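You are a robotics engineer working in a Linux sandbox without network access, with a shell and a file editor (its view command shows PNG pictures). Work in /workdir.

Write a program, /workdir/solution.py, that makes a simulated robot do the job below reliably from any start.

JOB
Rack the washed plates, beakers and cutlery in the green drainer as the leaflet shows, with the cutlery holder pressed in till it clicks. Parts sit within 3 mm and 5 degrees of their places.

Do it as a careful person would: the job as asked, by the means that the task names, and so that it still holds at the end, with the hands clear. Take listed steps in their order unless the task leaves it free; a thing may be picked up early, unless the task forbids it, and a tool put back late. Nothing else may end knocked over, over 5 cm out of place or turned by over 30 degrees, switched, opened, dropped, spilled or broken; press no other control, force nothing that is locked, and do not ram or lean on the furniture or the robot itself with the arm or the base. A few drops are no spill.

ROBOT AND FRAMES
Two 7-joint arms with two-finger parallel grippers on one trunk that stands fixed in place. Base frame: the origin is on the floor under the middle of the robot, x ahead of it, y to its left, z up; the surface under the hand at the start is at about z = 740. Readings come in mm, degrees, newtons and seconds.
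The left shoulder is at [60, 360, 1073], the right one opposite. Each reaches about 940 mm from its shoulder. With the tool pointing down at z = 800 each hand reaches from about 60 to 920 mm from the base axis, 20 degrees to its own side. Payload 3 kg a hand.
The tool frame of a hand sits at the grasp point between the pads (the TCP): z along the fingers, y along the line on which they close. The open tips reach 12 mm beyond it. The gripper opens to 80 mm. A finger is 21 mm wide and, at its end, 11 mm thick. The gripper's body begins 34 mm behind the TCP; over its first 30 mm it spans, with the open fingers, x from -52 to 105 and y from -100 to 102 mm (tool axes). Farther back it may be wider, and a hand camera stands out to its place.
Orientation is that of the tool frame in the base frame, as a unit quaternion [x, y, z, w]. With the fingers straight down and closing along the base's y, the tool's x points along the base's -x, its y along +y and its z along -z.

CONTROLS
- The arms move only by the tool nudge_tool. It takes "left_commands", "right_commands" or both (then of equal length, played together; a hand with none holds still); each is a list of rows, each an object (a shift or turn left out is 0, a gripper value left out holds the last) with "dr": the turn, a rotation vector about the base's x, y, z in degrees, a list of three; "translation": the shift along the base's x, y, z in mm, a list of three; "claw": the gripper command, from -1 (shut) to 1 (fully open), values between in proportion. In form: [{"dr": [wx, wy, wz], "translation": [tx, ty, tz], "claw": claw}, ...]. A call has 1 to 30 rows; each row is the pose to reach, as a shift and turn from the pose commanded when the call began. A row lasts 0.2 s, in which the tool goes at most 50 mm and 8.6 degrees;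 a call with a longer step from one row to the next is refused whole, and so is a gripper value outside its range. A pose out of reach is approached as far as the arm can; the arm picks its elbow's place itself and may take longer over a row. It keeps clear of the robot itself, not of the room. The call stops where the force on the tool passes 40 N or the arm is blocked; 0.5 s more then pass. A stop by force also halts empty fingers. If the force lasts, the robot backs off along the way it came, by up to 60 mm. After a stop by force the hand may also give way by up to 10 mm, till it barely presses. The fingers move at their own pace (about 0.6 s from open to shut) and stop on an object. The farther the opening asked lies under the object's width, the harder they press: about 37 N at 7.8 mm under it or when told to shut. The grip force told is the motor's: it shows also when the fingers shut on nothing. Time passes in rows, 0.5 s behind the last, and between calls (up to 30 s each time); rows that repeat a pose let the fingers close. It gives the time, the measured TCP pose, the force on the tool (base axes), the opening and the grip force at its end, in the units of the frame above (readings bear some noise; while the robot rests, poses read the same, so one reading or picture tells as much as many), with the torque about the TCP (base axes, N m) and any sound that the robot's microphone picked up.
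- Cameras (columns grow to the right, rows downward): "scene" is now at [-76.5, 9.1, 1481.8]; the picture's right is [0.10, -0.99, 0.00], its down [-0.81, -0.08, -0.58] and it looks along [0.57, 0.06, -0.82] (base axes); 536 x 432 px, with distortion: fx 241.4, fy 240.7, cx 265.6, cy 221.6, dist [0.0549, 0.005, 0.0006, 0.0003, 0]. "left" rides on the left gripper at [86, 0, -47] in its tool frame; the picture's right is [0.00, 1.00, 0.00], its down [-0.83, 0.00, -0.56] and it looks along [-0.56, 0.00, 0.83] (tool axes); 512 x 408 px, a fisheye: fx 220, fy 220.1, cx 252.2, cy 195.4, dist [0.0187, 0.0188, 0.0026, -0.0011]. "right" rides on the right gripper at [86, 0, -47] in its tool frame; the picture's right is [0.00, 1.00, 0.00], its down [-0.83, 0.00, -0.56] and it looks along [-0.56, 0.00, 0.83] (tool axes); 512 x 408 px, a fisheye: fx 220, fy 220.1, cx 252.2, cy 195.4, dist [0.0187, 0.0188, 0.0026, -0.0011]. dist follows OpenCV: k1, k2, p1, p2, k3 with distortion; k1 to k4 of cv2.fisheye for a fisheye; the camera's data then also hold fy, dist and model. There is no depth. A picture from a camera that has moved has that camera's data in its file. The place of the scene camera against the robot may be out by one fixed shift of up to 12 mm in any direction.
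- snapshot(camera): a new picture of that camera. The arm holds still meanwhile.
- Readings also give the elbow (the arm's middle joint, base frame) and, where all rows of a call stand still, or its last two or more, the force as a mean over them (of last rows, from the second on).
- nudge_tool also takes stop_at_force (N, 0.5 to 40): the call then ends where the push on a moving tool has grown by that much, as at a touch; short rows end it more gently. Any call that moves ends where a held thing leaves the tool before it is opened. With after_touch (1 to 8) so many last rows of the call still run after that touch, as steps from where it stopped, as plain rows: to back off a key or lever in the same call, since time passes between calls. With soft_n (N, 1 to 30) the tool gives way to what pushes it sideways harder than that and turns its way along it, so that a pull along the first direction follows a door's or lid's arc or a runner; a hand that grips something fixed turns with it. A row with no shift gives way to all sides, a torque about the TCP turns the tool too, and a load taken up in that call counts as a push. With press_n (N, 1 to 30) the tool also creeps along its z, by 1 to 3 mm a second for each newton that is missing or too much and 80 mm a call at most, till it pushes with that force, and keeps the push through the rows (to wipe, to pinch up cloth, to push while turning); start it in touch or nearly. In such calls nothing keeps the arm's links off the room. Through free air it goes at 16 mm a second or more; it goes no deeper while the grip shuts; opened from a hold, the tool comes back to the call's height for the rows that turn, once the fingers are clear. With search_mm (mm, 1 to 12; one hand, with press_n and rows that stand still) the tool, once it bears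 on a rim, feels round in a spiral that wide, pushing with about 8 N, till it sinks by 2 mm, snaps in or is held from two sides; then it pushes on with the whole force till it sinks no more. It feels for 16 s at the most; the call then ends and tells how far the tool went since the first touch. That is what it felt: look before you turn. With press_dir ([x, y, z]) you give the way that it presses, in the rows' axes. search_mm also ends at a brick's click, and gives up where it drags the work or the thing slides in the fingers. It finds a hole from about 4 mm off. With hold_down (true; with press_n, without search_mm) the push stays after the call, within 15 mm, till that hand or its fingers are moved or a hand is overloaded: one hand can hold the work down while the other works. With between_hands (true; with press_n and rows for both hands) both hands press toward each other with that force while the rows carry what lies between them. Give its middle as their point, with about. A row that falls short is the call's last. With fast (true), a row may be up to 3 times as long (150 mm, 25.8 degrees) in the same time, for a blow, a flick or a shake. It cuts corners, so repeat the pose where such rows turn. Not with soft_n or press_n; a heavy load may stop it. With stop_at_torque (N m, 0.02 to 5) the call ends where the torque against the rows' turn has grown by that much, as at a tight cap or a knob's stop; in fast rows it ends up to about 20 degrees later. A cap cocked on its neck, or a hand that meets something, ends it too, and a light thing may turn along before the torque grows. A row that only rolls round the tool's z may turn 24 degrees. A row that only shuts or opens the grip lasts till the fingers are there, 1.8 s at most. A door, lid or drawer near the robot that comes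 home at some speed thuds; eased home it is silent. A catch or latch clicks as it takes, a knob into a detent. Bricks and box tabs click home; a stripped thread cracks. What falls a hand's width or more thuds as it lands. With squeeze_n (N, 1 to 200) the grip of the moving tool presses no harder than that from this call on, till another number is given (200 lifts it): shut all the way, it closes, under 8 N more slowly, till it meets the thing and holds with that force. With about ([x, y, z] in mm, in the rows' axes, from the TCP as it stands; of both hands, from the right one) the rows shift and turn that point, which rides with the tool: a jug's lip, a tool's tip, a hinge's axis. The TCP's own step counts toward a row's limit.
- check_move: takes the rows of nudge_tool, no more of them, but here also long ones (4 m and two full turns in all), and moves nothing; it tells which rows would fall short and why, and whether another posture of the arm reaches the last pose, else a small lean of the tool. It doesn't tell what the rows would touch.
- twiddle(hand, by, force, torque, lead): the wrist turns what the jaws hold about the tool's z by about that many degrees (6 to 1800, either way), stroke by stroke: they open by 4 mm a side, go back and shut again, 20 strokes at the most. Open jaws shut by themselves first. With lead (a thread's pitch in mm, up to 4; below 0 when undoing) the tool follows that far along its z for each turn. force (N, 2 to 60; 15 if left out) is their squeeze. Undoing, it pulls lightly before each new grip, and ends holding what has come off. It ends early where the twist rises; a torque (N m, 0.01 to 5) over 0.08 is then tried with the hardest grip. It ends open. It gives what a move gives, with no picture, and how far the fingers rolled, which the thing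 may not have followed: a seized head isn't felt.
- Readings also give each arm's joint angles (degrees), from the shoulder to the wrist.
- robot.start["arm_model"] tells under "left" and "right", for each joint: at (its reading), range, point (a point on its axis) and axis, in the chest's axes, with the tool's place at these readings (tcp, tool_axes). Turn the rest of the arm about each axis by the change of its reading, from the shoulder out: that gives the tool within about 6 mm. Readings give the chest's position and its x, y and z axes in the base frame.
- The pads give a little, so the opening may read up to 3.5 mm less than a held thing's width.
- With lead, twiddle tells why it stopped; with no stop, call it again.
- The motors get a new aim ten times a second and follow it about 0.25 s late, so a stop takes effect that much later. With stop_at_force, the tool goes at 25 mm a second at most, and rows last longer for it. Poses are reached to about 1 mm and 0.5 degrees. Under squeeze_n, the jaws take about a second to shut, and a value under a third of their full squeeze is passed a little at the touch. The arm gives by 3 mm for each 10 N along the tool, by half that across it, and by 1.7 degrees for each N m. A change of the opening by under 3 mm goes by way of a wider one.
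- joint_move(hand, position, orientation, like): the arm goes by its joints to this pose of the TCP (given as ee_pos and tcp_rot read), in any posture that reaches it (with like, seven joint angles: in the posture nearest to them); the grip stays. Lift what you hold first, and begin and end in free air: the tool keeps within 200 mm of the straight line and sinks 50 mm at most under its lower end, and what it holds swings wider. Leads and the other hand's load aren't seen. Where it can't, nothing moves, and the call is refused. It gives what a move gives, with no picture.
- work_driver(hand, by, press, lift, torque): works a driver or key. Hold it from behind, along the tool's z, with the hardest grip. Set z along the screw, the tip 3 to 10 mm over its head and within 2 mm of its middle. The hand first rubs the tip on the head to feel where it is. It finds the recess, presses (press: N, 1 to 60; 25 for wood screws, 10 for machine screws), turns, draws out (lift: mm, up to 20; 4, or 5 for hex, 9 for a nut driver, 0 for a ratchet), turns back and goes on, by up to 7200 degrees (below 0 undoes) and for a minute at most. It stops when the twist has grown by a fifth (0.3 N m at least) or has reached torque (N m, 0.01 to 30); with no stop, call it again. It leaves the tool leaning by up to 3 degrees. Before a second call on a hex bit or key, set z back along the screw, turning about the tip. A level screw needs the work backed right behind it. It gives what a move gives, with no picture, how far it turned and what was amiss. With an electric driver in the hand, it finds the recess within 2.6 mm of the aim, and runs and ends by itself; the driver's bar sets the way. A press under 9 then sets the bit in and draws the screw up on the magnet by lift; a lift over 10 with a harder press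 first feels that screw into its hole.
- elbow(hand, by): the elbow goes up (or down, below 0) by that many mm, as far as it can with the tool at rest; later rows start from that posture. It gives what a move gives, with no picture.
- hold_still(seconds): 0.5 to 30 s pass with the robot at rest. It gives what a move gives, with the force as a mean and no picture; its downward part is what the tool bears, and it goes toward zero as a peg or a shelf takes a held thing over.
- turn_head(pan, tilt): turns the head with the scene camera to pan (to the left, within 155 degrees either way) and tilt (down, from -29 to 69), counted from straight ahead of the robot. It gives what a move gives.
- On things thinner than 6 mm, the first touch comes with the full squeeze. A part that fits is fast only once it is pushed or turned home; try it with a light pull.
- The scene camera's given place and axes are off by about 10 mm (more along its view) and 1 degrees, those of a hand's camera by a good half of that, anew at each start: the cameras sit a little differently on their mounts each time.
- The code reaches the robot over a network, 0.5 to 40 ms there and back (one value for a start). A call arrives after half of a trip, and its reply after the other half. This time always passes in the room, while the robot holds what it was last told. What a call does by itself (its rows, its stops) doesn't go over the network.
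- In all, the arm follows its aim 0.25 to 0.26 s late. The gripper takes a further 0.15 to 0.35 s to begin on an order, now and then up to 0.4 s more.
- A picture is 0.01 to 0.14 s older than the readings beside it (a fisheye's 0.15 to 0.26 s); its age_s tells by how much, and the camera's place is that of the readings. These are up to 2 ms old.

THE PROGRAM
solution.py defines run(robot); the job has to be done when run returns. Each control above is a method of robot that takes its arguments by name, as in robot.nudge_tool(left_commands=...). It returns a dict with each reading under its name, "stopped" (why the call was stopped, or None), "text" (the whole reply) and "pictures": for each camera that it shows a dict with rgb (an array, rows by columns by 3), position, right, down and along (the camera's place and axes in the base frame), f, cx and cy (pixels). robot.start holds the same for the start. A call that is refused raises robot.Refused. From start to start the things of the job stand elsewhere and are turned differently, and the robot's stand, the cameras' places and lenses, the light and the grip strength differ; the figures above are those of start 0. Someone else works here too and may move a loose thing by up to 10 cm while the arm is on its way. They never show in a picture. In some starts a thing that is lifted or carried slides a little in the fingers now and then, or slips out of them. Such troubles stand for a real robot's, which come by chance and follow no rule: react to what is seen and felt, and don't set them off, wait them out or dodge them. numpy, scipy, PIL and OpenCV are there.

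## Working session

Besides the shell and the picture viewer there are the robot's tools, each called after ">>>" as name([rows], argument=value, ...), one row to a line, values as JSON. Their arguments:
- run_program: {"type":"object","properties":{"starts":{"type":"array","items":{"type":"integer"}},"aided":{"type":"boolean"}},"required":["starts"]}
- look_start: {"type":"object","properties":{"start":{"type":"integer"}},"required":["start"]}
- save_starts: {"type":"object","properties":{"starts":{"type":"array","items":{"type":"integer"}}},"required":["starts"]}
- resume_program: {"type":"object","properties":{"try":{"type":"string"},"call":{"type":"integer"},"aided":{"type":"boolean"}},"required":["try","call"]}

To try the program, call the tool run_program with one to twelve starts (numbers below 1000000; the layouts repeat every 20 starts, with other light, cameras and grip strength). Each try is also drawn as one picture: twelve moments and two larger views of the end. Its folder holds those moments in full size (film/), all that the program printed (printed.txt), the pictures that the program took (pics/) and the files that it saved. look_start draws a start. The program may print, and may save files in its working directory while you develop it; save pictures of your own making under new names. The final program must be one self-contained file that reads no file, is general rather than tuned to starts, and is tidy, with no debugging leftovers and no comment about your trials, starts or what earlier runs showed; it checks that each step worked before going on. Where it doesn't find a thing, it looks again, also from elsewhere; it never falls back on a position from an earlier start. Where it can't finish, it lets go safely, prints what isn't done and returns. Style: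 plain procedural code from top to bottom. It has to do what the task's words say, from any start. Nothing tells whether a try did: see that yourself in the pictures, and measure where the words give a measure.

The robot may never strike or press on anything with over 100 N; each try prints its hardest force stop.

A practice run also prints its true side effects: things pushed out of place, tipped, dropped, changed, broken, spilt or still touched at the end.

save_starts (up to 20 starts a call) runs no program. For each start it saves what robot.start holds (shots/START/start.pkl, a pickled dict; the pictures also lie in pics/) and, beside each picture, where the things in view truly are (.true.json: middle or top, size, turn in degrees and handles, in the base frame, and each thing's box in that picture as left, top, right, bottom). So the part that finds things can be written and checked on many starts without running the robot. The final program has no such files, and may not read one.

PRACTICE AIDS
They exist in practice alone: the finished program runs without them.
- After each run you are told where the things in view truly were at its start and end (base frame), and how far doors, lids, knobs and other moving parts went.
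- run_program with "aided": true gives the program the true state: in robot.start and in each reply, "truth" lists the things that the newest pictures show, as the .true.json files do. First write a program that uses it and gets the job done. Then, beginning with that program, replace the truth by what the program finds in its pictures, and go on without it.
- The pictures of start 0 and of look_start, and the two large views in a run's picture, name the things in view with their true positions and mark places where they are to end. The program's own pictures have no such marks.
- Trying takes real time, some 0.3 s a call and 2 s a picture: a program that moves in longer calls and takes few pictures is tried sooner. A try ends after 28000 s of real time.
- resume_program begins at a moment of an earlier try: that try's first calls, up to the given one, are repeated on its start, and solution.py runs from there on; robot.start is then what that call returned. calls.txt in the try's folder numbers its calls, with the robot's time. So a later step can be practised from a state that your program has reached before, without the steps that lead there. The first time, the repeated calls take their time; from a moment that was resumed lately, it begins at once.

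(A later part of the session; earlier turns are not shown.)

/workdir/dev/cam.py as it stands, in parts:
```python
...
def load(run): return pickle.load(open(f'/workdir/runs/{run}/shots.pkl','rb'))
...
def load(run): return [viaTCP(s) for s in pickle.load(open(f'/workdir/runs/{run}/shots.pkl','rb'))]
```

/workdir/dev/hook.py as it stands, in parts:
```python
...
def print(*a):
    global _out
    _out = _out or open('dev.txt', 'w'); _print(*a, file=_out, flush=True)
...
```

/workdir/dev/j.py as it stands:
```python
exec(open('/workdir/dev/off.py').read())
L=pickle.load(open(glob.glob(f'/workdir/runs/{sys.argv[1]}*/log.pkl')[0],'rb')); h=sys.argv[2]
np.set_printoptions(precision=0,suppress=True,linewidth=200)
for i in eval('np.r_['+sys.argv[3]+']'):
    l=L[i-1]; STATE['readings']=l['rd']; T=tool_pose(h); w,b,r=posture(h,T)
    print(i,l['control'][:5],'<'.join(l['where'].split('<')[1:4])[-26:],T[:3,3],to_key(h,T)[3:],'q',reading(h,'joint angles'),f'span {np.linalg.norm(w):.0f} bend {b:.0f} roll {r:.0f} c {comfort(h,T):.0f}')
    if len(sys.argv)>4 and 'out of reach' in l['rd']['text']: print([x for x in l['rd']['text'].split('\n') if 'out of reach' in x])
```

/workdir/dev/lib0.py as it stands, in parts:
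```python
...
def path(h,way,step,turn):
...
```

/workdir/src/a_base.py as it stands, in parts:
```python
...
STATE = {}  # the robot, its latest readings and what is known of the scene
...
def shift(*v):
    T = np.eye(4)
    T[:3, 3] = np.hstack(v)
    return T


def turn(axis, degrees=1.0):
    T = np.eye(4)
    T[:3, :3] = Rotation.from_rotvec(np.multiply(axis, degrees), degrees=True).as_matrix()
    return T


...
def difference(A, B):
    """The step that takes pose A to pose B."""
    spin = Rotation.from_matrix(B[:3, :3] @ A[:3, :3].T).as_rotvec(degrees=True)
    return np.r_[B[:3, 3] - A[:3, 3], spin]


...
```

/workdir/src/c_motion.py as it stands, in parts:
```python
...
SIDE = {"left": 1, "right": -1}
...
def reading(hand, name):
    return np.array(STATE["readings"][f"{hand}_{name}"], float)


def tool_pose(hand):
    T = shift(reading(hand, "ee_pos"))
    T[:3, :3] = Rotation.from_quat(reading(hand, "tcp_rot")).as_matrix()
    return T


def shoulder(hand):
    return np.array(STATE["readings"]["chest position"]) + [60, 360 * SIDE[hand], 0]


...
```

```bash
cd /workdir && cat > dev/b1.py <<'E'
import sys,glob,pickle,numpy as np
np.set_printoptions(precision=1,suppress=True,linewidth=200)
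for d in sorted(sum((glob.glob(f'/workdir/runs/{a}*') for a in sys.argv[1:]),[])):
    L=pickle.load(open(d+'/log.pkl','rb')); D=np.array([t for l in L for t in l['truth'] or [] if t['name']=='dish drainer'][-1]['centre']); D[2]=750
    for i in range(1,len(L)):
        l=L[i]
        if l['tag'] and 'beaker' in l['tag'] and 'set_opening<let_go' in l['where']:
            h=[h for h,v in L[i-1]['held'].items() if v][0]
            p=np.array(l['rd'][h+'_ee_pos'])-D
            if abs(p[1]+50)>10: continue
            B=lambda l:' '.join(str((np.array(t['centre'])-D)[:2]) for t in sorted(l['truth'],key=lambda t:-t['centre'][0]) if t['name']=='beaker' and abs(t['centre'][1]-D[1]+50)<10)
            print(d[-3:],i+1,l['tag'][:6],h[0],np.array(L[i-1]['rd'][h+'_ee_pos'])-D,p,L[i-1]['rd'][h+'_grip_width'],l['rd'][h+'_grip_width'],'|',B(L[i-1]),'>',B(l),'>',B(L[i+1]))
E
python dev/b1.py 025
```

```text
100 209 yellow r [ 72.8 -51.9  95. ] [ 72.8 -51.8  94.9] 47.0 52.0 | [ 73. -50.] > [ 73. -50.] > [ 73. -50.]
100 228 purple r [  0.1 -52.8  99.8] [  0.1 -52.8  99.7] 46.5 51.9 | [ 73. -50.] [  0. -50.] > [ 73. -50.] [  0. -50.] > [ 73. -50.] [  0. -50.]
100 249 orange r [-73.9 -53.   97.9] [-73.8 -53.   98. ] 47.0 51.8 | [ 73. -50.] [  0. -50.] [-74. -52.] > [ 73. -50.] [  2. -50.] [-74. -52.] > [ 73. -50.] [  2. -50.] [-74. -52.]
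111 184 yellow r [ 74.3 -49.4  93.4] [ 74.4 -49.4  93.4] 47.7 52.5 | [ 74. -48.] > [ 74. -48.] > [ 74. -48.]
111 204 purple r [  0.  -50.1  92.1] [  0.  -50.5  92. ] 48.0 53.1 | [ 74. -48.] [  0. -50.] > [ 76. -48.] [  1. -51.] > [ 76. -48.] [  1. -51.]
111 228 orange r [-74.  -52.7  94.2] [-73.9 -52.7  94.2] 47.1 52.3 | [ 76. -48.] [  1. -51.] [-74. -51.] > [ 76. -48.] [  1. -51.] [-74. -51.] > [ 76. -48.] [  1. -51.] [-74. -51.]
119 329 yellow l [ 73.1 -47.5  93.5] [ 73.1 -47.4  93.5] 47.5 52.5 | [ 74. -49.] > [ 74. -50.] > [ 74. -50.]
119 398 orange r [-72.9 -49.7  94.4] [-73.  -49.7  94.4] 46.8 51.9 | [ 74. -50.] [-73. -50.] > [ 74. -50.] [-73. -49.] > [ 74. -50.] [-73. -49.]
119 426 purple r [  0.2 -50.3  93. ] [  0.2 -50.3  92.9] 46.6 51.6 | [ 74. -50.] [  0. -49.] [-73. -49.] > [ 76. -49.] [  0. -49.] [-75. -49.] > [ 76. -49.] [  0. -49.] [-75. -49.]
122 150 yellow r [ 73.1 -51.2  95.2] [ 73.1 -51.2  95.1] 46.3 51.6 | [ 73. -50.] > [ 73. -49.] > [ 73. -49.]
122 170 purple r [ -0.3 -51.8  95.3] [  0.  -52.7  95.3] 47.3 52.1 | [ 73. -49.] [  0. -50.] > [ 76. -49.] [  0. -51.] > [ 76. -49.] [  0. -51.]
122 214 orange r [-73.1 -53.   92.8] [-73.1 -53.   92.8] 47.4 52.3 | [ 76. -49.] [  0. -51.] [-73. -52.] > [ 76. -49.] [  0. -51.] [-73. -51.] > [ 76. -49.] [  0. -51.] [-73. -51.]
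122 255 yellow r [ 73.  -51.5  93.5] [ 73.1 -51.5  93.5] 47.6 52.2 | [ 73. -51.] [  0. -51.] [-73. -51.] > [ 73. -51.] [  0. -51.] [-73. -51.] > [ 73. -51.] [  0. -51.] [-73. -51.]
126 295 yellow r [ 72.8 -49.9  95.7] [ 72.8 -49.9  95.7] 46.2 52.4 | [ 73. -50.] > [ 72. -49.] > [ 72. -49.]
126 338 purple r [  0.7 -51.3  94.8] [  0.6 -51.3  94.8] 46.5 52.4 | [ 72. -49.] [  1. -51.] > [ 72. -49.] [  1. -51.] > [ 72. -49.] [  1. -51.]
128 154 yellow r [ 74.2 -49.6  93.9] [ 74.3 -49.7  94. ] 46.9 51.8 | [ 74. -49.] > [ 74. -49.] > [ 74. -49.]
128 176 purple r [  0.7 -49.   93.4] [  1.1 -50.2  93.4] 46.7 52.1 | [ 74. -49.] [  1. -50.] > [ 75. -49.] [  1. -51.] > [ 75. -49.] [  1. -51.]
128 196 orange r [-73.1 -51.9  93.9] [-73.1 -51.9  93.9] 46.8 52.1 | [ 75. -49.] [  1. -51.] [-73. -51.] > [ 75. -49.] [  2. -51.] [-73. -51.] > [ 75. -49.] [  2. -51.] [-73. -51.]
130 338 yellow r [ 73.  -50.2  95.7] [ 73.  -50.2  95.7] 47.0 52.0 | [ 73. -49.] > [ 73. -48.] > [ 73. -48.]
130 362 purple r [  1.6 -50.8  94.3] [  0.7 -50.9  93.8] 46.5 51.9 | [ 73. -48.] [  1. -51.] > [ 76. -48.] [  0. -51.] > [ 76. -48.] [  0. -51.]
130 384 orange r [-73.6 -50.5  95.1] [-73.6 -50.5  95.1] 47.1 52.2 | [ 76. -48.] [  0. -51.] [-74. -50.] > [ 76. -48.] [  3. -51.] [-74. -49.] > [ 76. -48.] [  3. -51.] [-74. -49.]
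```

```bash
cd /workdir && sed -n 198,206p runs/025_start111/calls.txt | cut -c1-220; cat dev/mkresume.py; cat build.sh
```

```text
198 330.8 s nudge_tool
199 337.4 s nudge_tool
200 337.4 s snapshot
201 339.0 s nudge_tool
202 342.5 s nudge_tool
203 344.4 s nudge_tool
204 345.6 s nudge_tool
205 347.7 s nudge_tool
206 349.8 s nudge_tool
"""python dev/mkresume.py RUN CALL [last part name] -> builds solution.py resuming from state_CALL.pkl"""
import sys, glob, base64, zlib, pickle, subprocess
d=glob.glob(f'/workdir/runs/{sys.argv[1]}*')[0]; n=int(sys.argv[2])
st=pickle.load(open(f'{d}/state_{n}.pkl','rb'))
open('/workdir/dev/resume.py','w').write(f'''
import base64, zlib
STOP = {sys.argv[3] if len(sys.argv)>3 else None!r}
def survey():
    st = pickle.loads(zlib.decompress(base64.b64decode({base64.b64encode(zlib.compress(pickle.dumps(st)))!r})))
    rd = st.pop('readings'); rd.update(STATE['readings']); STATE.update(st); STATE['readings'] = rd; LOG.extend([None] * {n})
_rack2 = rack
def rack(name):
    if STOP in STATE['racked']: return False
    return name in STATE['racked'] or _rack2(name)
''')
subprocess.run(['/workdir/build.sh','dev/hook.py','dev/resume.py'])
print('resume', d.split('/')[-1], n, sorted(st['racked']))
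#!/bin/bash
cd /workdir; cat src/*.py "$@" > solution.py
```

```bash
cd /workdir && cat > solution.py <<'E'
import numpy as np
def run(robot):
    def show(tag, r):
        print(tag, r['clock'], r['right_grip_width'], r['right_grip_force'], r['right_force'], [(t['centre'], t['tilt']) for t in r['truth'] if t['name']=='beaker' and t['centre'][2]>800])
    r = robot.snapshot(camera='right')
    r = robot.hold_still(seconds=0.5); show('start', r)
    r = robot.nudge_tool(right_commands=[{'claw': -1}], squeeze_n=4); show('relax', r)
    for w in (52.5, 56, 59.5, 63, 66.5, 70):
        r = robot.nudge_tool(right_commands=[{'claw': w/40-1}]); show(w, r)
E
```

```text
(no output)
```

>>> resume_program(try="025_start111", call=203, aided=true)

```text
start 111: the program ran to its end; ended at 354 s after 9 calls; force stops 0; side effects: drain beaker2 is still touched; picture: runs/026_start111/film.png
truly, at the start (base frame, mm): small plate middle [383.0, 304.0, 763.0], turned -95.0 degrees; small plate middle [590.0, 512.0, 763.0], turned -178.0 degrees; small plate middle [647.0, 319.0, 763.0], turned 177.0 degrees; small plate middle [379.0, 531.0, 763.0], turned 48.0 degrees; beaker middle [729.0, -379.0, 781.0], turned 69.0 degrees; beaker middle [597.0, -418.0, 787.0], turned 130.0 degrees; beaker middle [515.0, -415.0, 787.0], turned -95.0 degrees; rice spoon middle [490.0, -255.0, 755.0], turned 26.0 degrees; rice spoon middle [433.0, -255.0, 755.0], turned 26.0 degrees; small ladle middle [370.0, -273.0, 761.0], turned 100.0 degrees; cutlery holder middle [701.0, -223.0, 786.0], turned 129.0 degrees; dish drainer middle [505.0, 25.0, 794.0], turned -90.0 degrees; long draining board middle [505.0, 90.0, 754.0], turned -90.0 degrees; drainer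 leaflet middle [854.0, 118.0, 873.0], turned -86.0 degrees
truly, at the end (base frame, mm): small plate middle [505.0, 93.0, 846.0], turned 172.0 degrees; small plate middle [505.0, 127.0, 844.0], turned 179.0 degrees; small plate middle [505.0, 161.0, 846.0], turned -177.0 degrees; small plate middle [505.0, 59.0, 844.0], turned 1.0 degrees; beaker middle [729.0, -379.0, 781.0], turned 69.0 degrees; beaker middle [505.0, -26.0, 811.0], turned -49.0 degrees; beaker middle [584.0, -25.0, 812.0], turned 2.0 degrees; rice spoon middle [490.0, -255.0, 755.0], turned 27.0 degrees; rice spoon middle [433.0, -255.0, 755.0], turned 27.0 degrees; small ladle middle [370.0, -273.0, 761.0], turned 101.0 degrees; cutlery holder middle [702.0, -223.0, 786.0], turned 129.0 degrees; dish drainer middle [505.0, 25.0, 794.0], turned -90.0 degrees; long draining board middle [505.0, 90.0, 754.0], turned -90.0 degrees; drainer leaflet middle [854.0, 118.0, 873.0], turned -86.0 degrees
start 345.3 47.6 31.1 [-0.5, 0.7, 0.6] [([505.0, -25.0, 811.0], 1), ([580.0, -25.0, 811.0], 0)]
relax 346.5 48.4 5.9 [-0.8, -0.5, 0.1] [([505.0, -25.0, 811.0], 1), ([580.0, -25.0, 811.0], 0)]
52.5 347.9 52.3 0.0 [-0.6, 0.3, 0.5] [([505.0, -26.0, 811.0], 0), ([580.0, -25.0, 811.0], 0)]
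56 349.1 56.6 0.0 [0.2, -0.1, -0.2] [([505.0, -26.0, 811.0], 0), ([580.0, -25.0, 811.0], 0)]
59.5 350.4 59.2 0.1 [-0.8, -0.4, 0.1] [([505.0, -26.0, 811.0], 0), ([580.0, -25.0, 811.0], 0)]
63 351.6 63.5 0.1 [0.4, 0.0, 0.9] [([505.0, -26.0, 811.0], 0), ([582.0, -25.0, 811.0], 0)]
66.5 352.8 66.3 0.0 [0.4, -0.6, -0.8] [([505.0, -26.0, 811.0], 0), ([583.0, -25.0, 811.0], 0)]
70 354.0 70.4 0.0 [0.2, 1.0, 0.3] [([505.0, -26.0, 811.0], 0), ([584.0, -25.0, 812.0], 1)]
```

```bash
cd /workdir && cat > solution.py <<'E'
import numpy as np
def run(robot):
    def show(tag, r):
        print(tag, r['clock'], r['right_grip_width'], r['right_grip_force'], r['right_force'], [(t['centre'], t['tilt']) for t in r['truth'] if t['name']=='beaker' and t['centre'][2]>800])
    r = robot.snapshot(camera='right')
    r = robot.hold_still(seconds=0.5); show('start', r)
    for w in (53,):
        r = robot.nudge_tool(right_commands=[{'claw': w/40-1}]); show(w, r)
E
```

```text
(no output)
```

>>> resume_program(try="025_start111", call=203, aided=true)

```text
start 111: the program ran to its end; ended at 346 s after 3 calls; force stops 0; side effects: none; picture: runs/027_start111/film.png
truly, at the start (base frame, mm): small plate middle [383.0, 304.0, 763.0], turned -95.0 degrees; small plate middle [590.0, 512.0, 763.0], turned -178.0 degrees; small plate middle [647.0, 319.0, 763.0], turned 177.0 degrees; small plate middle [379.0, 531.0, 763.0], turned 48.0 degrees; beaker middle [729.0, -379.0, 781.0], turned 69.0 degrees; beaker middle [597.0, -418.0, 787.0], turned 130.0 degrees; beaker middle [515.0, -415.0, 787.0], turned -95.0 degrees; rice spoon middle [490.0, -255.0, 755.0], turned 26.0 degrees; rice spoon middle [433.0, -255.0, 755.0], turned 26.0 degrees; small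 ladle middle [370.0, -273.0, 761.0], turned 100.0 degrees; cutlery holder middle [701.0, -223.0, 786.0], turned 129.0 degrees; dish drainer middle [505.0, 25.0, 794.0], turned -90.0 degrees; long draining board middle [505.0, 90.0, 754.0], turned -90.0 degrees; drainer leaflet middle [854.0, 118.0, 873.0], turned -86.0 degrees
truly, at the end (base frame, mm): small plate middle [505.0, 93.0, 846.0], turned 172.0 degrees; small plate middle [505.0, 127.0, 844.0], turned 179.0 degrees; small plate middle [505.0, 161.0, 846.0], turned -177.0 degrees; small plate middle [505.0, 59.0, 844.0], turned 1.0 degrees; beaker middle [729.0, -379.0, 781.0], turned 69.0 degrees; beaker middle [505.0, -26.0, 811.0], turned -49.0 degrees; beaker middle [580.0, -25.0, 811.0], turned 2.0 degrees; rice spoon middle [490.0, -255.0, 755.0], turned 27.0 degrees; rice spoon middle [433.0, -255.0, 755.0], turned 27.0 degrees; small ladle middle [370.0, -273.0, 761.0], turned 101.0 degrees; cutlery holder middle [702.0, -223.0, 786.0], turned 129.0 degrees; dish drainer middle [505.0, 25.0, 794.0], turned -90.0 degrees; long draining board middle [505.0, 90.0, 754.0], turned -90.0 degrees; drainer leaflet middle [854.0, 118.0, 873.0], turned -86.0 degrees
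start 345.3 47.6 31.1 [-0.5, 0.7, 0.6] [([505.0, -25.0, 811.0], 1), ([580.0, -25.0, 811.0], 0)]
53 346.4 52.7 0.1 [-0.8, -0.4, -0.1] [([505.0, -26.0, 811.0], 0), ([580.0, -25.0, 811.0], 0)]
```

```bash
cd /workdir && cat > solution.py <<'E'
import numpy as np
def run(robot):
    def show(tag, r):
        print(tag, r['clock'], r['right_grip_width'], r['right_grip_force'], [(t['centre'][:2]) for t in r['truth'] if t['name']=='beaker' and t['centre'][2]>800])
    r = robot.hold_still(seconds=0.5); show('start', r)
    for w in (53,53,53,52,52,52,52,51.5,51,50.5,50):
        r = robot.nudge_tool(right_commands=[{'claw': w/40-1}]); show(w, r)
        r = robot.nudge_tool(right_commands=[{'claw': -1}]); print('   shut', r['right_grip_width'])
E
```

```text
(no output)
```

>>> resume_program(try="025_start111", call=203, aided=true)

```text
start 111: the program ran to its end; ended at 375 s after 23 calls; force stops 0; side effects: drain beaker1 is still touched; picture: runs/028_start111/film.png
truly, at the start (base frame, mm): small plate middle [383.0, 304.0, 763.0], turned -95.0 degrees; small plate middle [590.0, 512.0, 763.0], turned -178.0 degrees; small plate middle [647.0, 319.0, 763.0], turned 177.0 degrees; small plate middle [379.0, 531.0, 763.0], turned 48.0 degrees; beaker middle [729.0, -379.0, 781.0], turned 69.0 degrees; beaker middle [597.0, -418.0, 787.0], turned 130.0 degrees; beaker middle [515.0, -415.0, 787.0], turned -95.0 degrees; rice spoon middle [490.0, -255.0, 755.0], turned 26.0 degrees; rice spoon middle [433.0, -255.0, 755.0], turned 26.0 degrees; small ladle middle [370.0, -273.0, 761.0], turned 100.0 degrees; cutlery holder middle [701.0, -223.0, 786.0], turned 129.0 degrees; dish drainer middle [505.0, 25.0, 794.0], turned -90.0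 degrees; long draining board middle [505.0, 90.0, 754.0], turned -90.0 degrees; drainer leaflet middle [854.0, 118.0, 873.0], turned -86.0 degrees
truly, at the end (base frame, mm): small plate middle [505.0, 93.0, 846.0], turned 172.0 degrees; small plate middle [505.0, 127.0, 844.0], turned 179.0 degrees; small plate middle [505.0, 161.0, 846.0], turned -177.0 degrees; small plate middle [505.0, 59.0, 844.0], turned 1.0 degrees; beaker middle [729.0, -379.0, 781.0], turned 69.0 degrees; beaker middle [505.0, -26.0, 811.0], turned -49.0 degrees; beaker middle [581.0, -25.0, 811.0], turned 2.0 degrees; rice spoon middle [490.0, -255.0, 755.0], turned 27.0 degrees; rice spoon middle [433.0, -255.0, 755.0], turned 27.0 degrees; small ladle middle [370.0, -273.0, 761.0], turned 100.0 degrees; cutlery holder middle [702.0, -223.0, 786.0], turned 129.0 degrees; dish drainer middle [505.0, 25.0, 794.0], turned -90.0 degrees; long draining board middle [505.0, 90.0, 754.0], turned -90.0 degrees; drainer leaflet middle [854.0, 118.0, 873.0], turned -86.0 degrees
start 345.3 47.6 30.8 [[505.0, -25.0], [580.0, -25.0]]
53 346.7 52.9 0.0 [[505.0, -26.0], [580.0, -25.0]]
   shut 47.6
53 349.3 52.9 0.1 [[505.0, -26.0], [580.0, -25.0]]
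   shut 47.8
53 352.0 52.6 0.0 [[505.0, -26.0], [581.0, -25.0]]
   shut 47.7
52 354.7 51.7 0.1 [[505.0, -26.0], [581.0, -25.0]]
   shut 47.9
52 357.4 51.6 0.0 [[505.0, -26.0], [581.0, -25.0]]
   shut 47.7
52 360.1 51.8 0.1 [[505.0, -26.0], [581.0, -25.0]]
   shut 47.6
52 362.6 51.7 0.1 [[505.0, -26.0], [581.0, -25.0]]
   shut 48.0
51.5 365.4 51.7 0.0 [[505.0, -26.0], [581.0, -25.0]]
   shut 47.7
51 368.3 50.5 0.2 [[505.0, -26.0], [581.0, -25.0]]
   shut 47.7
50.5 370.9 50.6 0.2 [[505.0, -26.0], [581.0, -25.0]]
   shut 47.7
50 373.8 50.6 0.0 [[505.0, -26.0], [581.0, -25.0]]
   shut 47.9
```

```bash
cd /workdir && grep -v '?? check' runs/025_start118/dev.txt | sed -n '/yellow/,$p' | cut -c1-190 | head -50; grep '?? check' runs/025_start118/dev.txt | cut -c1-200 | head
```

```text
== yellow beaker call 126 t 231
   grasp right at [676.8  57.9 786.8] tilt 56/1 tool [  0.5 -34.4 180.8] cost 57 comfort 90 2.5s
   >> 139 nudge_tool right hand out of reach, approached as far as the arm can: row 16 (row 16: joint 2, 7 at its end (1 is at the 
   >> 140 nudge_tool right hand out of reach, approached as far as the arm can: row 1 (row 1: joint 2, 7 at its end (1 is at the sh
   >> 141 nudge_tool right hand out of reach, approached as far as the arm can: row 1 (row 1: joint 2, 7 at its end (1 is at the sh
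   >> 142 nudge_tool right hand out of reach, approached as far as the arm can: row 1 (row 1: joint 2, 7 at its end (1 is at the sh
   >> 143 nudge_tool right hand out of reach, approached as far as the arm can: row 2 (row 2: joint 2, 7 at its end (1 is at the sh
   >> 144 nudge_tool right hand out of reach, approached as far as the arm can: row 2 (row 2: joint 2, 7 at its end (1 is at the sh
yellow beaker: the right hand fell short of its pose
right hand: joint_move was refused: it found no way there; nothing moved
   >> 147 nudge_tool right hand out of reach, approached as far as the arm can: row 4 (row 4: joint 2, 7 at its end (1 is at the sh
   >> 148 nudge_tool right hand out of reach, approached as far as the arm can: row 1 (row 1: joint 2, 7 at its end (1 is at the sh
   >> 149 nudge_tool right hand out of reach, approached as far as the arm can: row 2 (row 2: joint 2, 7 at its end (1 is at the sh
   >> 150 nudge_tool right hand out of reach, approached as far as the arm can: row 2 (row 2: joint 2, 7 at its end (1 is at the sh
   >> 151 nudge_tool right hand out of reach, approached as far as the arm can: row 1 (row 1: joint 2, 7 at its end (1 is at the sh
   >> 152 nudge_tool right hand out of reach, approached as far as the arm can: row 2 (row 2: joint 2, 7 at its end (1 is at the sh
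yellow beaker: the right hand fell short of its pose
   >> 157 nudge_tool right hand out of reach, approached as far as the arm can: row 7 (row 7: joint 2, 7 at its end (1 is at the sh
   >> 158 nudge_tool right hand out of reach, approached as far as the arm can: row 1 (row 1: joint 2, 7 at its end (1 is at the sh
   >> 159 nudge_tool right hand out of reach, approached as far as the arm can: row 1 (row 1: joint 2, 7 at its end (1 is at the sh
   >> 160 nudge_tool right hand out of reach, approached as far as the arm can: row 1 (row 1: joint 2, 7 at its end (1 is at the sh
   >> 161 nudge_tool right hand out of reach, approached as far as the arm can: row 1 (row 1: joint 2, 7 at its end (1 is at the sh
yellow beaker: the right hand fell short of its pose
right hand: joint_move was refused: it found no way there; nothing moved
   >> 164 nudge_tool right hand out of reach, approached as far as the arm can: row 6 (row 6: joint 2, 7 at its end (1 is at the sh
   >> 165 nudge_tool right hand out of reach, approached as far as the arm can: row 2 (row 2: joint 2, 7 at its end (1 is at the sh
   >> 166 nudge_tool right hand out of reach, approached as far as the arm can: row 1 (row 1: joint 2, 7 at its end (1 is at the sh
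   >> 167 nudge_tool right hand out of reach, approached as far as the arm can: row 1 (row 1: joint 2, 7 at its end (1 is at the sh
   >> 168 nudge_tool right hand out of reach, approached as far as the arm can: row 1 (row 1: joint 2, 7 at its end (1 is at the sh
   >> 169 nudge_tool right hand out of reach, approached as far as the arm can: row 1 (row 1: joint 2, 7 at its end (1 is at the sh
right hand: the right hand fell short of its pose
right hand: joint_move was refused: it found no way there; nothing moved
   >> 172 nudge_tool right hand out of reach, approached as far as the arm can: row 2 (row 2: joint 2, 7 at its end (1 is at the sh
   >> 173 nudge_tool right hand out of reach, approached as far as the arm can: row 1 (row 1: joint 2, 7 at its end (1 is at the sh
   >> 174 nudge_tool right hand out of reach, approached as far as the arm can: row 1 (row 1: joint 2, 7 at its end (1 is at the sh
   >> 175 nudge_tool right hand out of reach, approached as far as the arm can: row 1 (row 1: joint 2, 7 at its end (1 is at the sh
   >> 176 nudge_tool right hand out of reach, approached as far as the arm can: row 1 (row 1: joint 2, 7 at its end (1 is at the sh
   >> 177 nudge_tool right hand out of reach, approached as far as the arm can: row 1 (row 1: joint 2, 7 at its end (1 is at the sh
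right hand: the right hand fell short of its pose
right hand: joint_move was refused: it found no way there; nothing moved
   >> 180 nudge_tool right hand out of reach, approached as far as the arm can: row 1 (row 1: joint 2, 7 at its end (1 is at the sh
   >> 181 nudge_tool right hand out of reach, approached as far as the arm can: row 1 (row 1: joint 2, 7 at its end (1 is at the sh
   >> 182 nudge_tool right hand out of reach, approached as far as the arm can: row 1 (row 1: joint 2, 7 at its end (1 is at the sh
   >> 183 nudge_tool right hand out of reach, approached as far as the arm can: row 1 (row 1: joint 2, 7 at its end (1 is at the sh
   >> 184 nudge_tool right hand out of reach, approached as far as the arm can: row 1 (row 1: joint 2, 7 at its end (1 is at the sh
   >> 185 nudge_tool right hand out of reach, approached as far as the arm can: row 1 (row 1: joint 2, 7 at its end (1 is at the sh
review: the right hand fell short of its pose
   -- not shown in place: blue plate 29
Not done: yellow beaker, purple beaker, orange beaker, cutlery holder, far spoon, near spoon, ladle
   ?? check 76 right hand would fall short: row 9, 10, 11, 12, 13, 14, 15, 16, 17, 18, 19, 20, 21, 22, 23, 24, 25, 26, 27 (row 9: the arm would meet the other arm; s
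```

```bash
cd /workdir && grep -v '?? check' runs/025_start126/dev.txt | cut -c1-170 | head -90
```

```text
drainer [454.7  74.6 750.2] -0.12 [array([ 7.6, -5.6, -7.1]), array([ 3.5, -4. ,  1.5])] leaflet [711.1 177.8]
== first lime plate call 21 t 50
   grasp left at [544.8 345.1 762.6] tilt 1/-33 tool [-9.3 -2.  15. ] cost 0 comfort 188 1.1s
   hand: shift [-2.1 -0.   2.1] turn 0.8 w 3.9 err [ 1.3  0.8 -2.4] tilt 87.7/87
== blue plate call 47 t 96
   grasp left at [598.8 572.5 762.1] tilt 1/-5 tool [-9.1 -3.3 23.9] cost 0 comfort 202 0.8s
   hand: shift [-2.2 -1.2  1.9] turn 0.6 w 4.1 err [ 1.7  0.2 -3.3] tilt 86.1/85
== second lime plate call 71 t 136
   grasp left at [364.5 345.4 762.6] tilt 1/55 tool [-0.4  0.3 14. ] cost 25 comfort 16 13.0s
   >> 82 nudge_tool row 8 (left hand): the force on the tool passed its limit at 40 N 
second lime plate: stopped in row 8 (left hand): the force on the tool passed its limit at 40 N (the readings are from after the stop); the commanded pose is now the meas
== second lime plate call 84 t 150
   grasp left at [364.6 344.7 763. ] tilt 0/14 tool [-7.2 -6.7 44.2] cost 0 comfort 1 13.6s
   >> 105 nudge_tool left hand out of reach, approached as far as the arm can: row 1 (row 1: joint 5, 6 at its end (1 is at the sho
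   >> 106 nudge_tool left hand out of reach, approached as far as the arm can: row 1 (row 1: joint 5, 6 at its end (1 is at the sho
   >> 107 nudge_tool left hand out of reach, approached as far as the arm can: row 1 (row 1: joint 5, 6 at its end (1 is at the sho
   >> 108 nudge_tool left hand out of reach, approached as far as the arm can: row 1 (row 1: joint 5, 6 at its end (1 is at the sho
   >> 109 nudge_tool left hand out of reach, approached as far as the arm can: row 1 (row 1: joint 5, 6 at its end (1 is at the sho
   >> 110 nudge_tool left hand out of reach, approached as far as the arm can: row 1 (row 1: joint 5, 6 at its end (1 is at the sho
second lime plate: the left hand fell short of its pose
   >> 111 nudge_tool left hand out of reach, approached as far as the arm can: row 2 (row 2: joint 5, 6 at its end (1 is at the sho
   >> 112 nudge_tool left hand out of reach, approached as far as the arm can: row 1 (row 1: joint 5, 6 at its end (1 is at the sho
   >> 113 nudge_tool left hand out of reach, approached as far as the arm can: row 1 (row 1: joint 5, 6 at its end (1 is at the sho
   >> 114 nudge_tool left hand out of reach, approached as far as the arm can: row 1 (row 1: joint 5, 6 at its end (1 is at the sho
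   >> 115 nudge_tool left hand out of reach, approached as far as the arm can: row 1 (row 1: joint 5, 6 at its end (1 is at the sho
   >> 116 nudge_tool left hand out of reach, approached as far as the arm can: row 1 (row 1: joint 5, 6 at its end (1 is at the sho
left hand: the left hand fell short of its pose
   >> 117 nudge_tool left hand out of reach, approached as far as the arm can: row 1 (row 1: joint 5, 6 at its end (1 is at the sho
left hand: joint_move was refused: it found no way there; nothing moved
   >> 118 nudge_tool left hand out of reach, approached as far as the arm can: row 1 (row 1: joint 5, 6 at its end (1 is at the sho
   >> 119 nudge_tool left hand out of reach, approached as far as the arm can: row 1 (row 1: joint 5, 6 at its end (1 is at the sho
   >> 120 nudge_tool left hand out of reach, approached as far as the arm can: row 1 (row 1: joint 5, 6 at its end (1 is at the sho
   >> 121 nudge_tool left hand out of reach, approached as far as the arm can: row 1 (row 1: joint 5, 6 at its end (1 is at the sho
   >> 122 nudge_tool left hand out of reach, approached as far as the arm can: row 1 (row 1: joint 5, 6 at its end (1 is at the sho
   >> 123 nudge_tool left hand out of reach, approached as far as the arm can: row 1 (row 1: joint 5, 6 at its end (1 is at the sho
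second lime plate: the left hand fell short of its pose
   >> 124 nudge_tool left hand out of reach, approached as far as the arm can: row 1 (row 1: joint 5, 6 at its end (1 is at the sho
   >> 125 nudge_tool left hand out of reach, approached as far as the arm can: row 1 (row 1: joint 5, 6 at its end (1 is at the sho
   >> 126 nudge_tool left hand out of reach, approached as far as the arm can: row 1 (row 1: joint 5, 6 at its end (1 is at the sho
   >> 127 nudge_tool left hand out of reach, approached as far as the arm can: row 1 (row 1: joint 5, 6 at its end (1 is at the sho
   >> 128 nudge_tool left hand out of reach, approached as far as the arm can: row 1 (row 1: joint 5, 6 at its end (1 is at the sho
   >> 129 nudge_tool left hand out of reach, approached as far as the arm can: row 1 (row 1: joint 5, 6 at its end (1 is at the sho
left hand: the left hand fell short of its pose
   >> 130 nudge_tool left hand out of reach, approached as far as the arm can: row 1 (row 1: joint 5, 6 at its end (1 is at the sho
left hand: joint_move was refused: it found no way there; nothing moved
   >> 131 nudge_tool left hand out of reach, approached as far as the arm can: row 1 (row 1: joint 5, 6 at its end (1 is at the sho
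   >> 132 nudge_tool left hand out of reach, approached as far as the arm can: row 1 (row 1: joint 5, 6 at its end (1 is at the sho
   >> 133 nudge_tool left hand out of reach, approached as far as the arm can: row 1 (row 1: joint 5, 6 at its end (1 is at the sho
   >> 134 nudge_tool left hand out of reach, approached as far as the arm can: row 1 (row 1: joint 5, 6 at its end (1 is at the sho
   >> 135 nudge_tool left hand out of reach, approached as far as the arm can: row 1 (row 1: joint 5, 6 at its end (1 is at the sho
   >> 136 nudge_tool left hand out of reach, approached as far as the arm can: row 1 (row 1: joint 5, 6 at its end (1 is at the sho
second lime plate: the left hand fell short of its pose
   >> 137 nudge_tool left hand out of reach, approached as far as the arm can: row 1 (row 1: joint 5, 6 at its end (1 is at the sho
   >> 138 nudge_tool left hand out of reach, approached as far as the arm can: row 1 (row 1: joint 5, 6 at its end (1 is at the sho
   >> 139 nudge_tool left hand out of reach, approached as far as the arm can: row 1 (row 1: joint 5, 6 at its end (1 is at the sho
   >> 140 nudge_tool left hand out of reach, approached as far as the arm can: row 1 (row 1: joint 5, 6 at its end (1 is at the sho
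   >> 141 nudge_tool left hand out of reach, approached as far as the arm can: row 1 (row 1: joint 5, 6 at its end (1 is at the sho
   >> 142 nudge_tool left hand out of reach, approached as far as the arm can: row 1 (row 1: joint 5, 6 at its end (1 is at the sho
left hand: the left hand fell short of its pose
   >> 143 nudge_tool left hand out of reach, approached as far as the arm can: row 1 (row 1: joint 5, 6 at its end (1 is at the sho
left hand: joint_move was refused: it found no way there; nothing moved
   >> 144 nudge_tool left hand out of reach, approached as far as the arm can: row 1 (row 1: joint 5, 6 at its end (1 is at the sho
   >> 145 nudge_tool left hand out of reach, approached as far as the arm can: row 2 (row 2: joint 5, 6 at its end (1 is at the sho
== second lime plate call 150 t 215
   >> 151 nudge_tool left hand out of reach, approached as far as the arm can: row 1 (row 1: joint 5, 6 at its end (1 is at the sho
   >> 152 nudge_tool left hand out of reach, approached as far as the arm can: row 2 (row 2: joint 5, 6 at its end (1 is at the sho
   >> 153 nudge_tool left hand out of reach, approached as far as the arm can: row 2 (row 2: joint 5, 6 at its end (1 is at the sho
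   >> 154 nudge_tool left hand out of reach, approached as far as the arm can: row 2 (row 2: joint 5, 6 at its end (1 is at the sho
   >> 155 nudge_tool left hand out of reach, approached as far as the arm can: row 2 (row 2: joint 5, 6 at its end (1 is at the sho
   >> 156 nudge_tool left hand out of reach, approached as far as the arm can: row 1 (row 1: joint 5, 6 at its end (1 is at the sho
second lime plate: the left hand fell short of its pose
   >> 158 nudge_tool left hand out of reach, approached as far as the arm can: row 1 (row 1: joint 5, 6 at its end (1 is at the sho
   >> 159 nudge_tool left hand out of reach, approached as far as the arm can: row 1 (row 1: joint 5, 6 at its end (1 is at the sho
   >> 160 nudge_tool left hand out of reach, approached as far as the arm can: row 1 (row 1: joint 5, 6 at its end (1 is at the sho
   >> 161 nudge_tool left hand out of reach, approached as far as the arm can: row 1 (row 1: joint 5, 6 at its end (1 is at the sho
   >> 162 nudge_tool left hand out of reach, approached as far as the arm can: row 1 (row 1: joint 5, 6 at its end (1 is at the sho
   >> 163 nudge_tool left hand out of reach, approached as far as the arm can: row 1 (row 1: joint 5, 6 at its end (1 is at the sho
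left hand: the left hand fell short of its pose
   >> 164 nudge_tool left hand out of reach, approached as far as the arm can: row 1 (row 1: joint 5, 6 at its end (1 is at the sho
== second lime plate call 165 t 231
   grasp left at [376.6 360.5 762.9] tilt 1/44 tool [-0.8  0.8 11.4] cost 25 comfort 60 1.1s
   >> 172 nudge_tool row 8 (left hand): the force on the tool passed its limit at 40 N 
second lime plate: stopped in row 8 (left hand): the force on the tool passed its limit at 40 N (the readings are from after the stop); the commanded pose is now the meas
== second lime plate call 174 t 244
   grasp left at [377.5 359.9 762.7] tilt 0/-16 tool [-8.6 -4.4 29.3] cost 0 comfort 41 1.1s
   >> 189 nudge_tool row 7 (left hand): the force on the tool passed its limit at 40 N 
second lime plate: stopped in row 7 (left hand): the force on the tool passed its limit at 40 N (the readings are from after the stop); the commanded pose is now the meas
== second lime plate call 194 t 276
   grasp left at [370.4 388.1 762.1] tilt 1/-106 tool [ -3.3   8.5 -62.1] cost 0 comfort 110 1.0s
   hand: shift [-1.   0.6  1.3] turn 2.5 w 3.7 err [ 0.1  0.3 -0.3] tilt 88.9/87
```

```bash
cd /workdir && python dev/j.py 025_start118 right 126:140,145:148 | cut -c1-200; echo; python dev/j.py 025_start126 left 72:106 | grep -v 'check\|snaps' | cut -c1-200; grep -o 'check.*' runs/025_start126/dev.txt | cut -c1-30,100-200 | head -5
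```

```text
126 snaps snap<look<sits_right [ 367. -618. 1081.] [ 0. -0.  0.] q [-21. -28. -17. 144.  -9.  63. -33.] span 379 bend 62 roll 40 c 164
127 nudge follow<travel<park [ 367. -618. 1081.] [ 0. -0.  0.] q [-22. -28. -17. 144.  -9.  63. -33.] span 379 bend 62 roll 40 c 164
128 nudge follow<travel<look [662.  26. 930.] [-2.  3. 33.] q [24. 41. 11. 79. -8. 65.  4.] span 646 bend 65 roll 0 c 66
129 snaps snap<look<find [662.  26. 930.] [-2.  3. 33.] q [24. 41. 11. 79. -8. 65.  4.] span 646 bend 65 roll 0 c 66
130 check <choose_grasp<choose_grasp [662.  26. 930.] [-2.  3. 33.] q [24. 41. 11. 79. -8. 65.  4.] span 646 bend 65 roll 0 c 66
131 nudge follow<travel<approach [662.  57. 850.] [  0. -35. 181.] q [ 25.  42.  11.  97. -69.  26. -90.] span 588 bend 21 roll 91 c 124
132 snaps snap<approach<take [662.  57. 850.] [  0. -35. 181.] q [ 25.  42.  11.  97. -69.  26. -90.] span 588 bend 21 roll 91 c 124
133 nudge follow<take<rack [679.  58. 824.] [  1. -36. 180.] q [ 27.  47.   8.  93. -73.  24. -85.] span 606 bend 21 roll 85 c 106
134 nudge follow<settle<take [679.  57. 826.] [  1. -37. 180.] q [ 27.  46.   8.  93. -73.  24. -84.] span 605 bend 21 roll 83 c 107
135 nudge follow<settle<take [679.  58. 825.] [  0. -36. 180.] q [ 27.  47.   8.  93. -72.  24. -85.] span 605 bend 21 roll 85 c 107
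136 nudge follow<take<rack [695.  57. 802.] [  0. -37. 180.] q [ 27.  52.   7.  88. -73.  24. -85.] span 622 bend 20 roll 84 c 90
137 nudge set_opening<take<rack [695.  57. 802.] [  1. -37. 180.] q [ 27.  52.   7.  88. -73.  23. -85.] span 622 bend 20 roll 83 c 90
138 nudge follow<take<rack [695.  57. 870.] [  0. -37. 180.] q [ 25.  44.  10.  92. -68.  27. -92.] span 605 bend 22 roll 94 c 107
139 nudge follow<travel<bring_over [556.  32. 932.] [  74.   -7. -107.] q [ -47.   99.   74.  123.  -68.    9. -208.] span 453 bend 65 roll -120 c -27
145 nudge follow<recover<attempt [ 544.   34. 1014.] [  76.   -9. -105.] q [ -48.   92.   79.  127.  -69.    6. -200.] span 429 bend 64 roll -122 c -33
146 nudge untangle<recover<attempt [ 545.   34. 1099.] [  76.   -9. -105.] q [ -48.   87.   88.  128.  -66.   11. -195.] span 429 bend 58 roll -108 c 10
147 nudge follow<travel<bring_over [ 542.   34. 1090.] [ 77.  -9. -85.] q [ -48.   98.   90.  126.  -80.   18. -209.] span 424 bend 59 roll -92 c 56

72 nudge follow<travel<look [378. 350. 903.] [ 1. 20. -3.] q [ -3. -11.   5. 157.   1.  54.  -1.] span 309 bend 54 roll -0 c 94
78 nudge follow<travel<approach [362. 404. 825.] [-0.  0. 14.] q [ -8.  -4.  -0. 172.   2.  11.   4.] span 222 bend 11 roll 4 c 7
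80 nudge follow<take<rack [351. 403. 796.] [ 0.  0. 14.] q [ -8.   4.  -1. 173.  -1.   3.   6.] span 218 bend 3 roll 7 c 3
81 nudge follow<settle<take [350. 402. 796.] [ 0. -0. 14.] q [ -7.   4.  -2. 174.  -2.   2.   7.] span 216 bend 2 roll 8 c 1
82 nudge follow<take<rack [349. 402. 766.] [-0.  0. 14.] q [ -8.  13.  -1. 171.  -2.  -4.   7.] span 228 bend 4 roll 6 c 13
83 nudge et_opening<recover<attempt [349. 402. 766.] [-0.  0. 14.] q [ -8.  13.  -1. 171.  -2.  -4.   7.] span 228 bend 4 roll 6 c 13
84 nudge follow<draw_back<recover [363. 405. 831.] [-0.  0. 14.] q [ -9.  -5.   0. 172.  -0.  13.   6.] span 222 bend 13 roll 6 c 7
85 nudge follow<travel<look [370. 357. 903.] [-14.  13.  47.] q [ -5. -15.   1. 162.  17.  49.  29.] span 282 bend 49 roll 29 c 67
92 nudge follow<travel<approach [325. 396. 828.] [-7. -7. 44.] q [-63. -18.  72. 174.  83.  23. -26.] span 224 bend 9 roll -33 c 9
93 elbow travel<approach<take [325. 396. 828.] [-7. -7. 44.] q [-63. -18.  72. 174.  82.  23. -26.] span 224 bend 9 roll -33 c 9
95 nudge follow<take<rack [319. 393. 797.] [-7. -7. 44.] q [-75.  19.  78. 170.  82. -11. -38.] span 240 bend 7 roll -43 c 25
96 nudge follow<settle<take [319. 390. 798.] [-7. -7. 44.] q [-78.  24.  80. 171.  79. -17. -36.] span 254 bend 6 roll -54 c 39
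97 nudge follow<settle<take [319. 391. 797.] [-7. -7. 44.] q [-78.  24.  79. 171.  78. -17. -36.] span 261 bend 7 roll -59 c 46
98 nudge follow<settle<take [319. 392. 798.] [-7. -7. 45.] q [-76.  20.  79. 170.  82. -13. -38.] span 244 bend 6 roll -46 c 29
99 nudge follow<settle<take [319. 392. 798.] [-7. -7. 44.] q [-78.  23.  80. 171.  80. -16. -37.] span 252 bend 6 roll -53 c 37
100 nudge follow<take<rack [322. 387. 768.] [-7. -7. 44.] q [-70.  37.  66. 171.  63. -29. -28.] span 210 bend 16 roll -10 c -5
101 nudge follow<take<rack [322. 387. 769.] [-7. -7. 44.] q [-71.  37.  67. 171.  63. -29. -28.] span 210 bend 15 roll -11 c -5
102 nudge set_opening<take<rack [323. 388. 771.] [-8. -8. 44.] q [-73.  37.  68. 172.  61. -28. -28.] span 213 bend 15 roll -16 c -2
103 nudge follow<swing_up<take [346. 379. 803.] [-7. -7. 44.] q [-67.  24.  72. 160. 107. -16. -63.] span 214 bend 7 roll -4 c -1
104 nudge follow<swing_up<take [390. 340. 917.] [-6. -6. 45.] q [ -81.   18.   89.  142.  156.  -33. -108.] span 225 bend 26 roll 35 c 10
105 nudge follow<travel<bring_over [390. 340. 926.] [-6. -7. 45.] q [ -85.   15.   92.  141.  163.  -33. -116.] span 224 bend 27 roll 36 c 9
check 74 right hand would fall, 24, 25, 26, 27 (row 9: the arm would meet the other arm; s
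check 75 right hand would fall, 24, 25, 26, 27 (row 9: the arm would meet the other arm; s
check 76 right hand would fall, 24, 25, 26, 27 (row 9: the arm would meet the other arm; s
check 87 right hand would fall, 24, 25, 26, 27 (row 9: the arm would meet the other arm; s
check 88 right hand would fall, 24, 25, 26, 27 (row 9: the arm would meet the other arm; s
```

```bash
cd /workdir && python - <<'E'
import pickle,json
s=pickle.load(open('shots/0/start.pkl','rb')) if __import__('os').path.exists('shots/0/start.pkl') else None
import glob
print(glob.glob('shots/*')[:3])
s=pickle.load(open(glob.glob('shots/*/start.pkl')[0],'rb'))
print(json.dumps(s['arm_model'],default=str)[:2600]); print(s['left_joint angles'], s['chest position'])
E
cat dev/off.py | head -40
```

```text
['shots/3', 'shots/8', 'shots/5']
{"left": {"at": [13.81, 0.91, 6.87, 113.2, -0.12, 65.9, 20.72], "range": [[-164.0, 164.0], [-99.0, 99.0], [-164.0, 164.0], [6.0, 174.0], [-164.0, 164.0], [-33.0, 179.0], [-209.0, 119.0]], "point": [[60.0, 360.0, 0.0], [60.0, 360.0, 0.0], [64.9, 358.8, 316.0], [142.0, 329.7, 314.7], [501.4, 193.8, 233.2], [501.4, 193.8, 233.2], [583.8, 162.7, 126.2]], "axis": [[0.0, 0.0, -1.0], [0.2387, 0.9711, 0.0], [-0.0154, 0.0038, -0.9999], [0.3531, 0.9356, -0.0019], [-0.8537, 0.3231, 0.4084], [0.3539, 0.9353, 0.0], [0.0, 0.0, 1.0]], "slides": [false, false, false, false, false, false, false], "tcp": [583.8, 162.7, 26.2], "tool_axes": [[-1.0, 0.0002, 0.0], [0.0002, 1.0, 0.0], [0.0, 0.0, -1.0]]}, "right": {"at": [11.1, -16.51, 7.8, 145.76, 2.86, 50.65, 16.78], "range": [[-164.0, 164.0], [-99.0, 99.0], [-164.0, 164.0], [6.0, 174.0], [-164.0, 164.0], [-33.0, 179.0], [-209.0, 119.0]], "point": [[60.0, -360.0, 0.0], [60.0, -360.0, 0.0], [-28.1, -377.3, 303.0], [46.6, -351.2, 326.2], [379.7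, -246.5, 146.4], [379.7, -246.5, 146.4], [464.0, -221.2, 39.4]], "axis": [[0.0, 0.0, 1.0], [-0.1925, 0.9813, 0.0], [-0.2789, -0.0547, 0.9588], [-0.3184, 0.9472, -0.0386], [0.7403, 0.2231, -0.6341], [-0.2884, 0.9575, 0.0001], [-0.0001, 0.0001, -1.0]], "slides": [false, false, false, false, false, false, false], "tcp": [464.0, -221.2, -60.6], "tool_axes": [[-1.0, 0.0002, 0.0001], [0.0002, 1.0, 0.0], [-0.0001, 0.0001, -1.0]]}}
[13.8, 0.9, 6.9, 113.2, -0.1, 65.9, 20.7] [0.0, 0.0, 1072.9]
"""offline access to the program"""
import glob, pickle, json, sys, time
exec(''.join(open(f).read() for f in sorted(glob.glob('/workdir/src/*.py'))))
np.set_printoptions(precision=2,suppress=True,linewidth=170)
def reset(D=(455,25,750)):
    STATE.clear(); STATE.update(readings={'chest position':[0,0,1073]},mounts={h:CAMERA_MOUNT for h in SIDE},gains={},drainer=shift(D),things={},held={h:None for h in SIDE})
def old(run):
    out=[]
    for s in pickle.load(open(f'/workdir/runs/{run}/shots.pkl','rb')):
        s['camera']=h=s['cam']
        if h in SIDE:
            T=shift(s['rd'][h+'_ee_pos']); T[:3,:3]=Rotation.from_quat(s['rd'][h+'_tcp_rot']).as_matrix(); s['tool']=T; s['opening']=s['rd'][h+'_grip_width']
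        out.append(s)
    return out
def save(im,name='s'): cv2.imwrite(f'/workdir/dev/v/{name}.png',np.ascontiguousarray(im[:,:,::-1]))
def tile(ims, cols):
    ims=list(ims)
    while len(ims)%cols: ims.append(np.zeros_like(ims[0]))
    return np.vstack([np.hstack(ims[i:i+cols]) for i in range(0,len(ims),cols)])
reset()
def views(run):
    V=pickle.load(open(glob.glob(f'/workdir/runs/{run}*/views.pkl')[0],'rb'))
    return V
def restore(v):
    STATE.update(mounts=dict(v['mounts']),drainer=v['drainer'],gains=dict(v['gains']),things=dict(v['things']),held=dict(v['held']))
def label(im,t,sc=1):
    im=cv2.resize(im,(int(512*sc),int(408*sc)),interpolation=cv2.INTER_CUBIC if sc>1 else cv2.INTER_AREA); cv2.putText(im,t,(4,14),0,.45,(255,255,0),1); return im
def setup(run):
    V=views(run); reset(); STATE['drainer']=spot_drainer(V[1],V[1]['tool'][:2,3]); ok=calibrate(V[1:8]); balance_white(V[1]); balance_white(V[5]); balance_white(V[0])
    print(run,ok,STATE['drainer'][:3,3],round(bearing(STATE['drainer'][:3,0]),2),[difference(CAMERA_MOUNT,STATE['mounts'][h]).round(1) for h in SIDE]); return V
def draw(v,kind,T,im=None,sc=1,col=(255,0,0)):
    im=cv2.resize(v['rgb'],None,fx=sc,fy=sc,interpolation=cv2.INTER_CUBIC) if im is None else im
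    for P in HULLS[kind] if kind not in CUTLERY else []:
        px=(project(v,apply(T,P))+.5)*sc-.5; cv2.polylines(im,[np.int32(cv2.convexHull(np.float32(px))*16)],True,col,1,cv2.LINE_AA,4)
    if kind in CUTLERY:
        for p in (project(v,cutlery_edges(kind,T,camera_pose(v)[:3,3])[0])+.5)*sc-.5: cv2.circle(im,tuple(np.int32(p*16)),12,col,-1,cv2.LINE_AA,4)
    return im
TN={'plate':'small plate','beaker':'beaker','holder':'cutlery holder','spoon':'rice spoon','ladle':'small ladle'}
def tr(v,kind,p):
    t=[t for t in v['truth'] if t['name']==TN[kind]]
```

```bash
cd /workdir && cp -r src dev/src_025
cat > dev/kin.py <<'E'
LIMITS = np.array([(-164, 164), (-99, 99), (-164, 164), (6, 174), (-164, 164), (-33, 179), (-209, 119)])
def links(hand, q):
    mirror = np.diag([1, -SIDE[hand], 1, 1])
    elbow = turn(Z, q[0]) @ turn(Y, q[1]) @ turn(Z, q[2]) @ shift(82.5, 0, 316) @ turn(Y, q[3])
    wrist = elbow @ shift(-82.5, 0, 384) @ turn(Z, q[4]) @ turn(Y, q[5])
    tool = wrist @ shift(-88, 0, 207) @ turn(Z, q[6])
    return [shift(shoulder(hand)) @ mirror @ T @ mirror for T in (elbow, wrist, tool)]
E
cat > dev/k1.py <<'E'
exec(open('/workdir/dev/off.py').read()); exec(open('/workdir/dev/kin.py').read())
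for run in ('025_start118','025_start126','025_start119'):
  L=pickle.load(open(f'/workdir/runs/{run}/log.pkl','rb'))
  for h in SIDE:
    E=[]
    for l in L[::3]:
        STATE['readings']=l['rd']; e,w,T=links(h,reading(h,'joint angles')); E.append(np.r_[difference(T,tool_pose(h)),e[:3,3]-reading(h,'elbow')])
    E=np.array(E); print(run,h,E.mean(0),np.abs(E).max(0))
print(L[-1]['rd']['chest position'],L[-1]['rd']['chest axes'])
print([l['rd']['text'] for l in L if l['control']=='check_move'][:1])
print([l['rd']['text'] for l in L if l['control']=='joint_move'][:1])
E
python dev/k1.py
```

```text
025_start118 left [ 0.05 -0.2   0.12 -0.   -0.02 -0.02 -0.29  0.24 -1.35] [0.64 0.77 0.9  0.14 0.16 0.13 3.32 3.98 4.29]
025_start118 right [ 0.04  0.06 -0.02  0.02 -0.    0.03  0.5  -0.48 -1.  ] [0.93 0.97 0.76 0.17 0.15 0.17 3.55 3.3  2.76]
025_start126 left [ 0.11  0.24  0.21  0.02 -0.   -0.02 -0.36  0.13 -0.31] [0.8  1.04 0.79 0.11 0.13 0.2  4.23 5.13 4.09]
025_start126 right [ 0.09  0.39 -0.14  0.01  0.06  0.02 -0.7  -1.06 -0.54] [0.98 0.88 1.02 0.14 0.18 0.15 3.97 4.52 4.54]
025_start119 left [ 0.03 -0.15  0.05 -0.01 -0.02  0.01  0.43  0.23  0.29] [0.74 0.7  0.61 0.11 0.15 0.19 4.71 4.04 4.64]
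025_start119 right [ 0.03 -0.08  0.01 -0.    0.04 -0.02  0.06  0.11 -0.64] [0.7  0.83 0.76 0.12 0.18 0.16 4.53 4.49 5.25]
[0.0, 0.1, 1072.9] [[1.0, 0.0, 0.0], [0.0, 1.0, 0.0], [0.0, 0.0, 1.0]]
['every row is in reach']
['clock: 704.7\nleft_ee_pos: [367.1, 617.6, 1080.3]\nleft_tcp_rot: [0.0, 1.0, -0.002, 0.001]\nleft_force: [0.0, -0.8, 0.5]\nleft_wrist_torque: [0.05, 0.02, 0.01]\nleft_grip_width: 52.5\nleft_grip_force: 0.0\nleft_joint angles: [-10.9, -29.3, -26.7, 143.5, -13.9, 63.9, -28.4]\nleft_elbow: [-36.0, 378.5, 1384.7]\nright_ee_pos: [366.6, -617.5, 1079.6]\nright_tcp_rot: [0.0, 1.0, 0.0, -0.002]\nright_force: [-0.3, -0.6, -1.0]\nright_wrist_torque: [0.0, 0.0, -0.06]\nright_grip_width: 25.8\nright_grip_force: 0.1\nright_joint angles: [-40.1, -26.2, 0.1, 144.0, -0.1, 62.3, -39.9]\nright_elbow: [9.8, -317.7, 1394.5]\nchest position: [0.1, -0.1, 1073.0]\nchest axes: [[1.0, 0.0, -0.0001], [0.0, 1.0, 0.0002], [0.0001, -0.0002, 1.0]]\nhead pan, tilt: [8.8, 56.1]']
```

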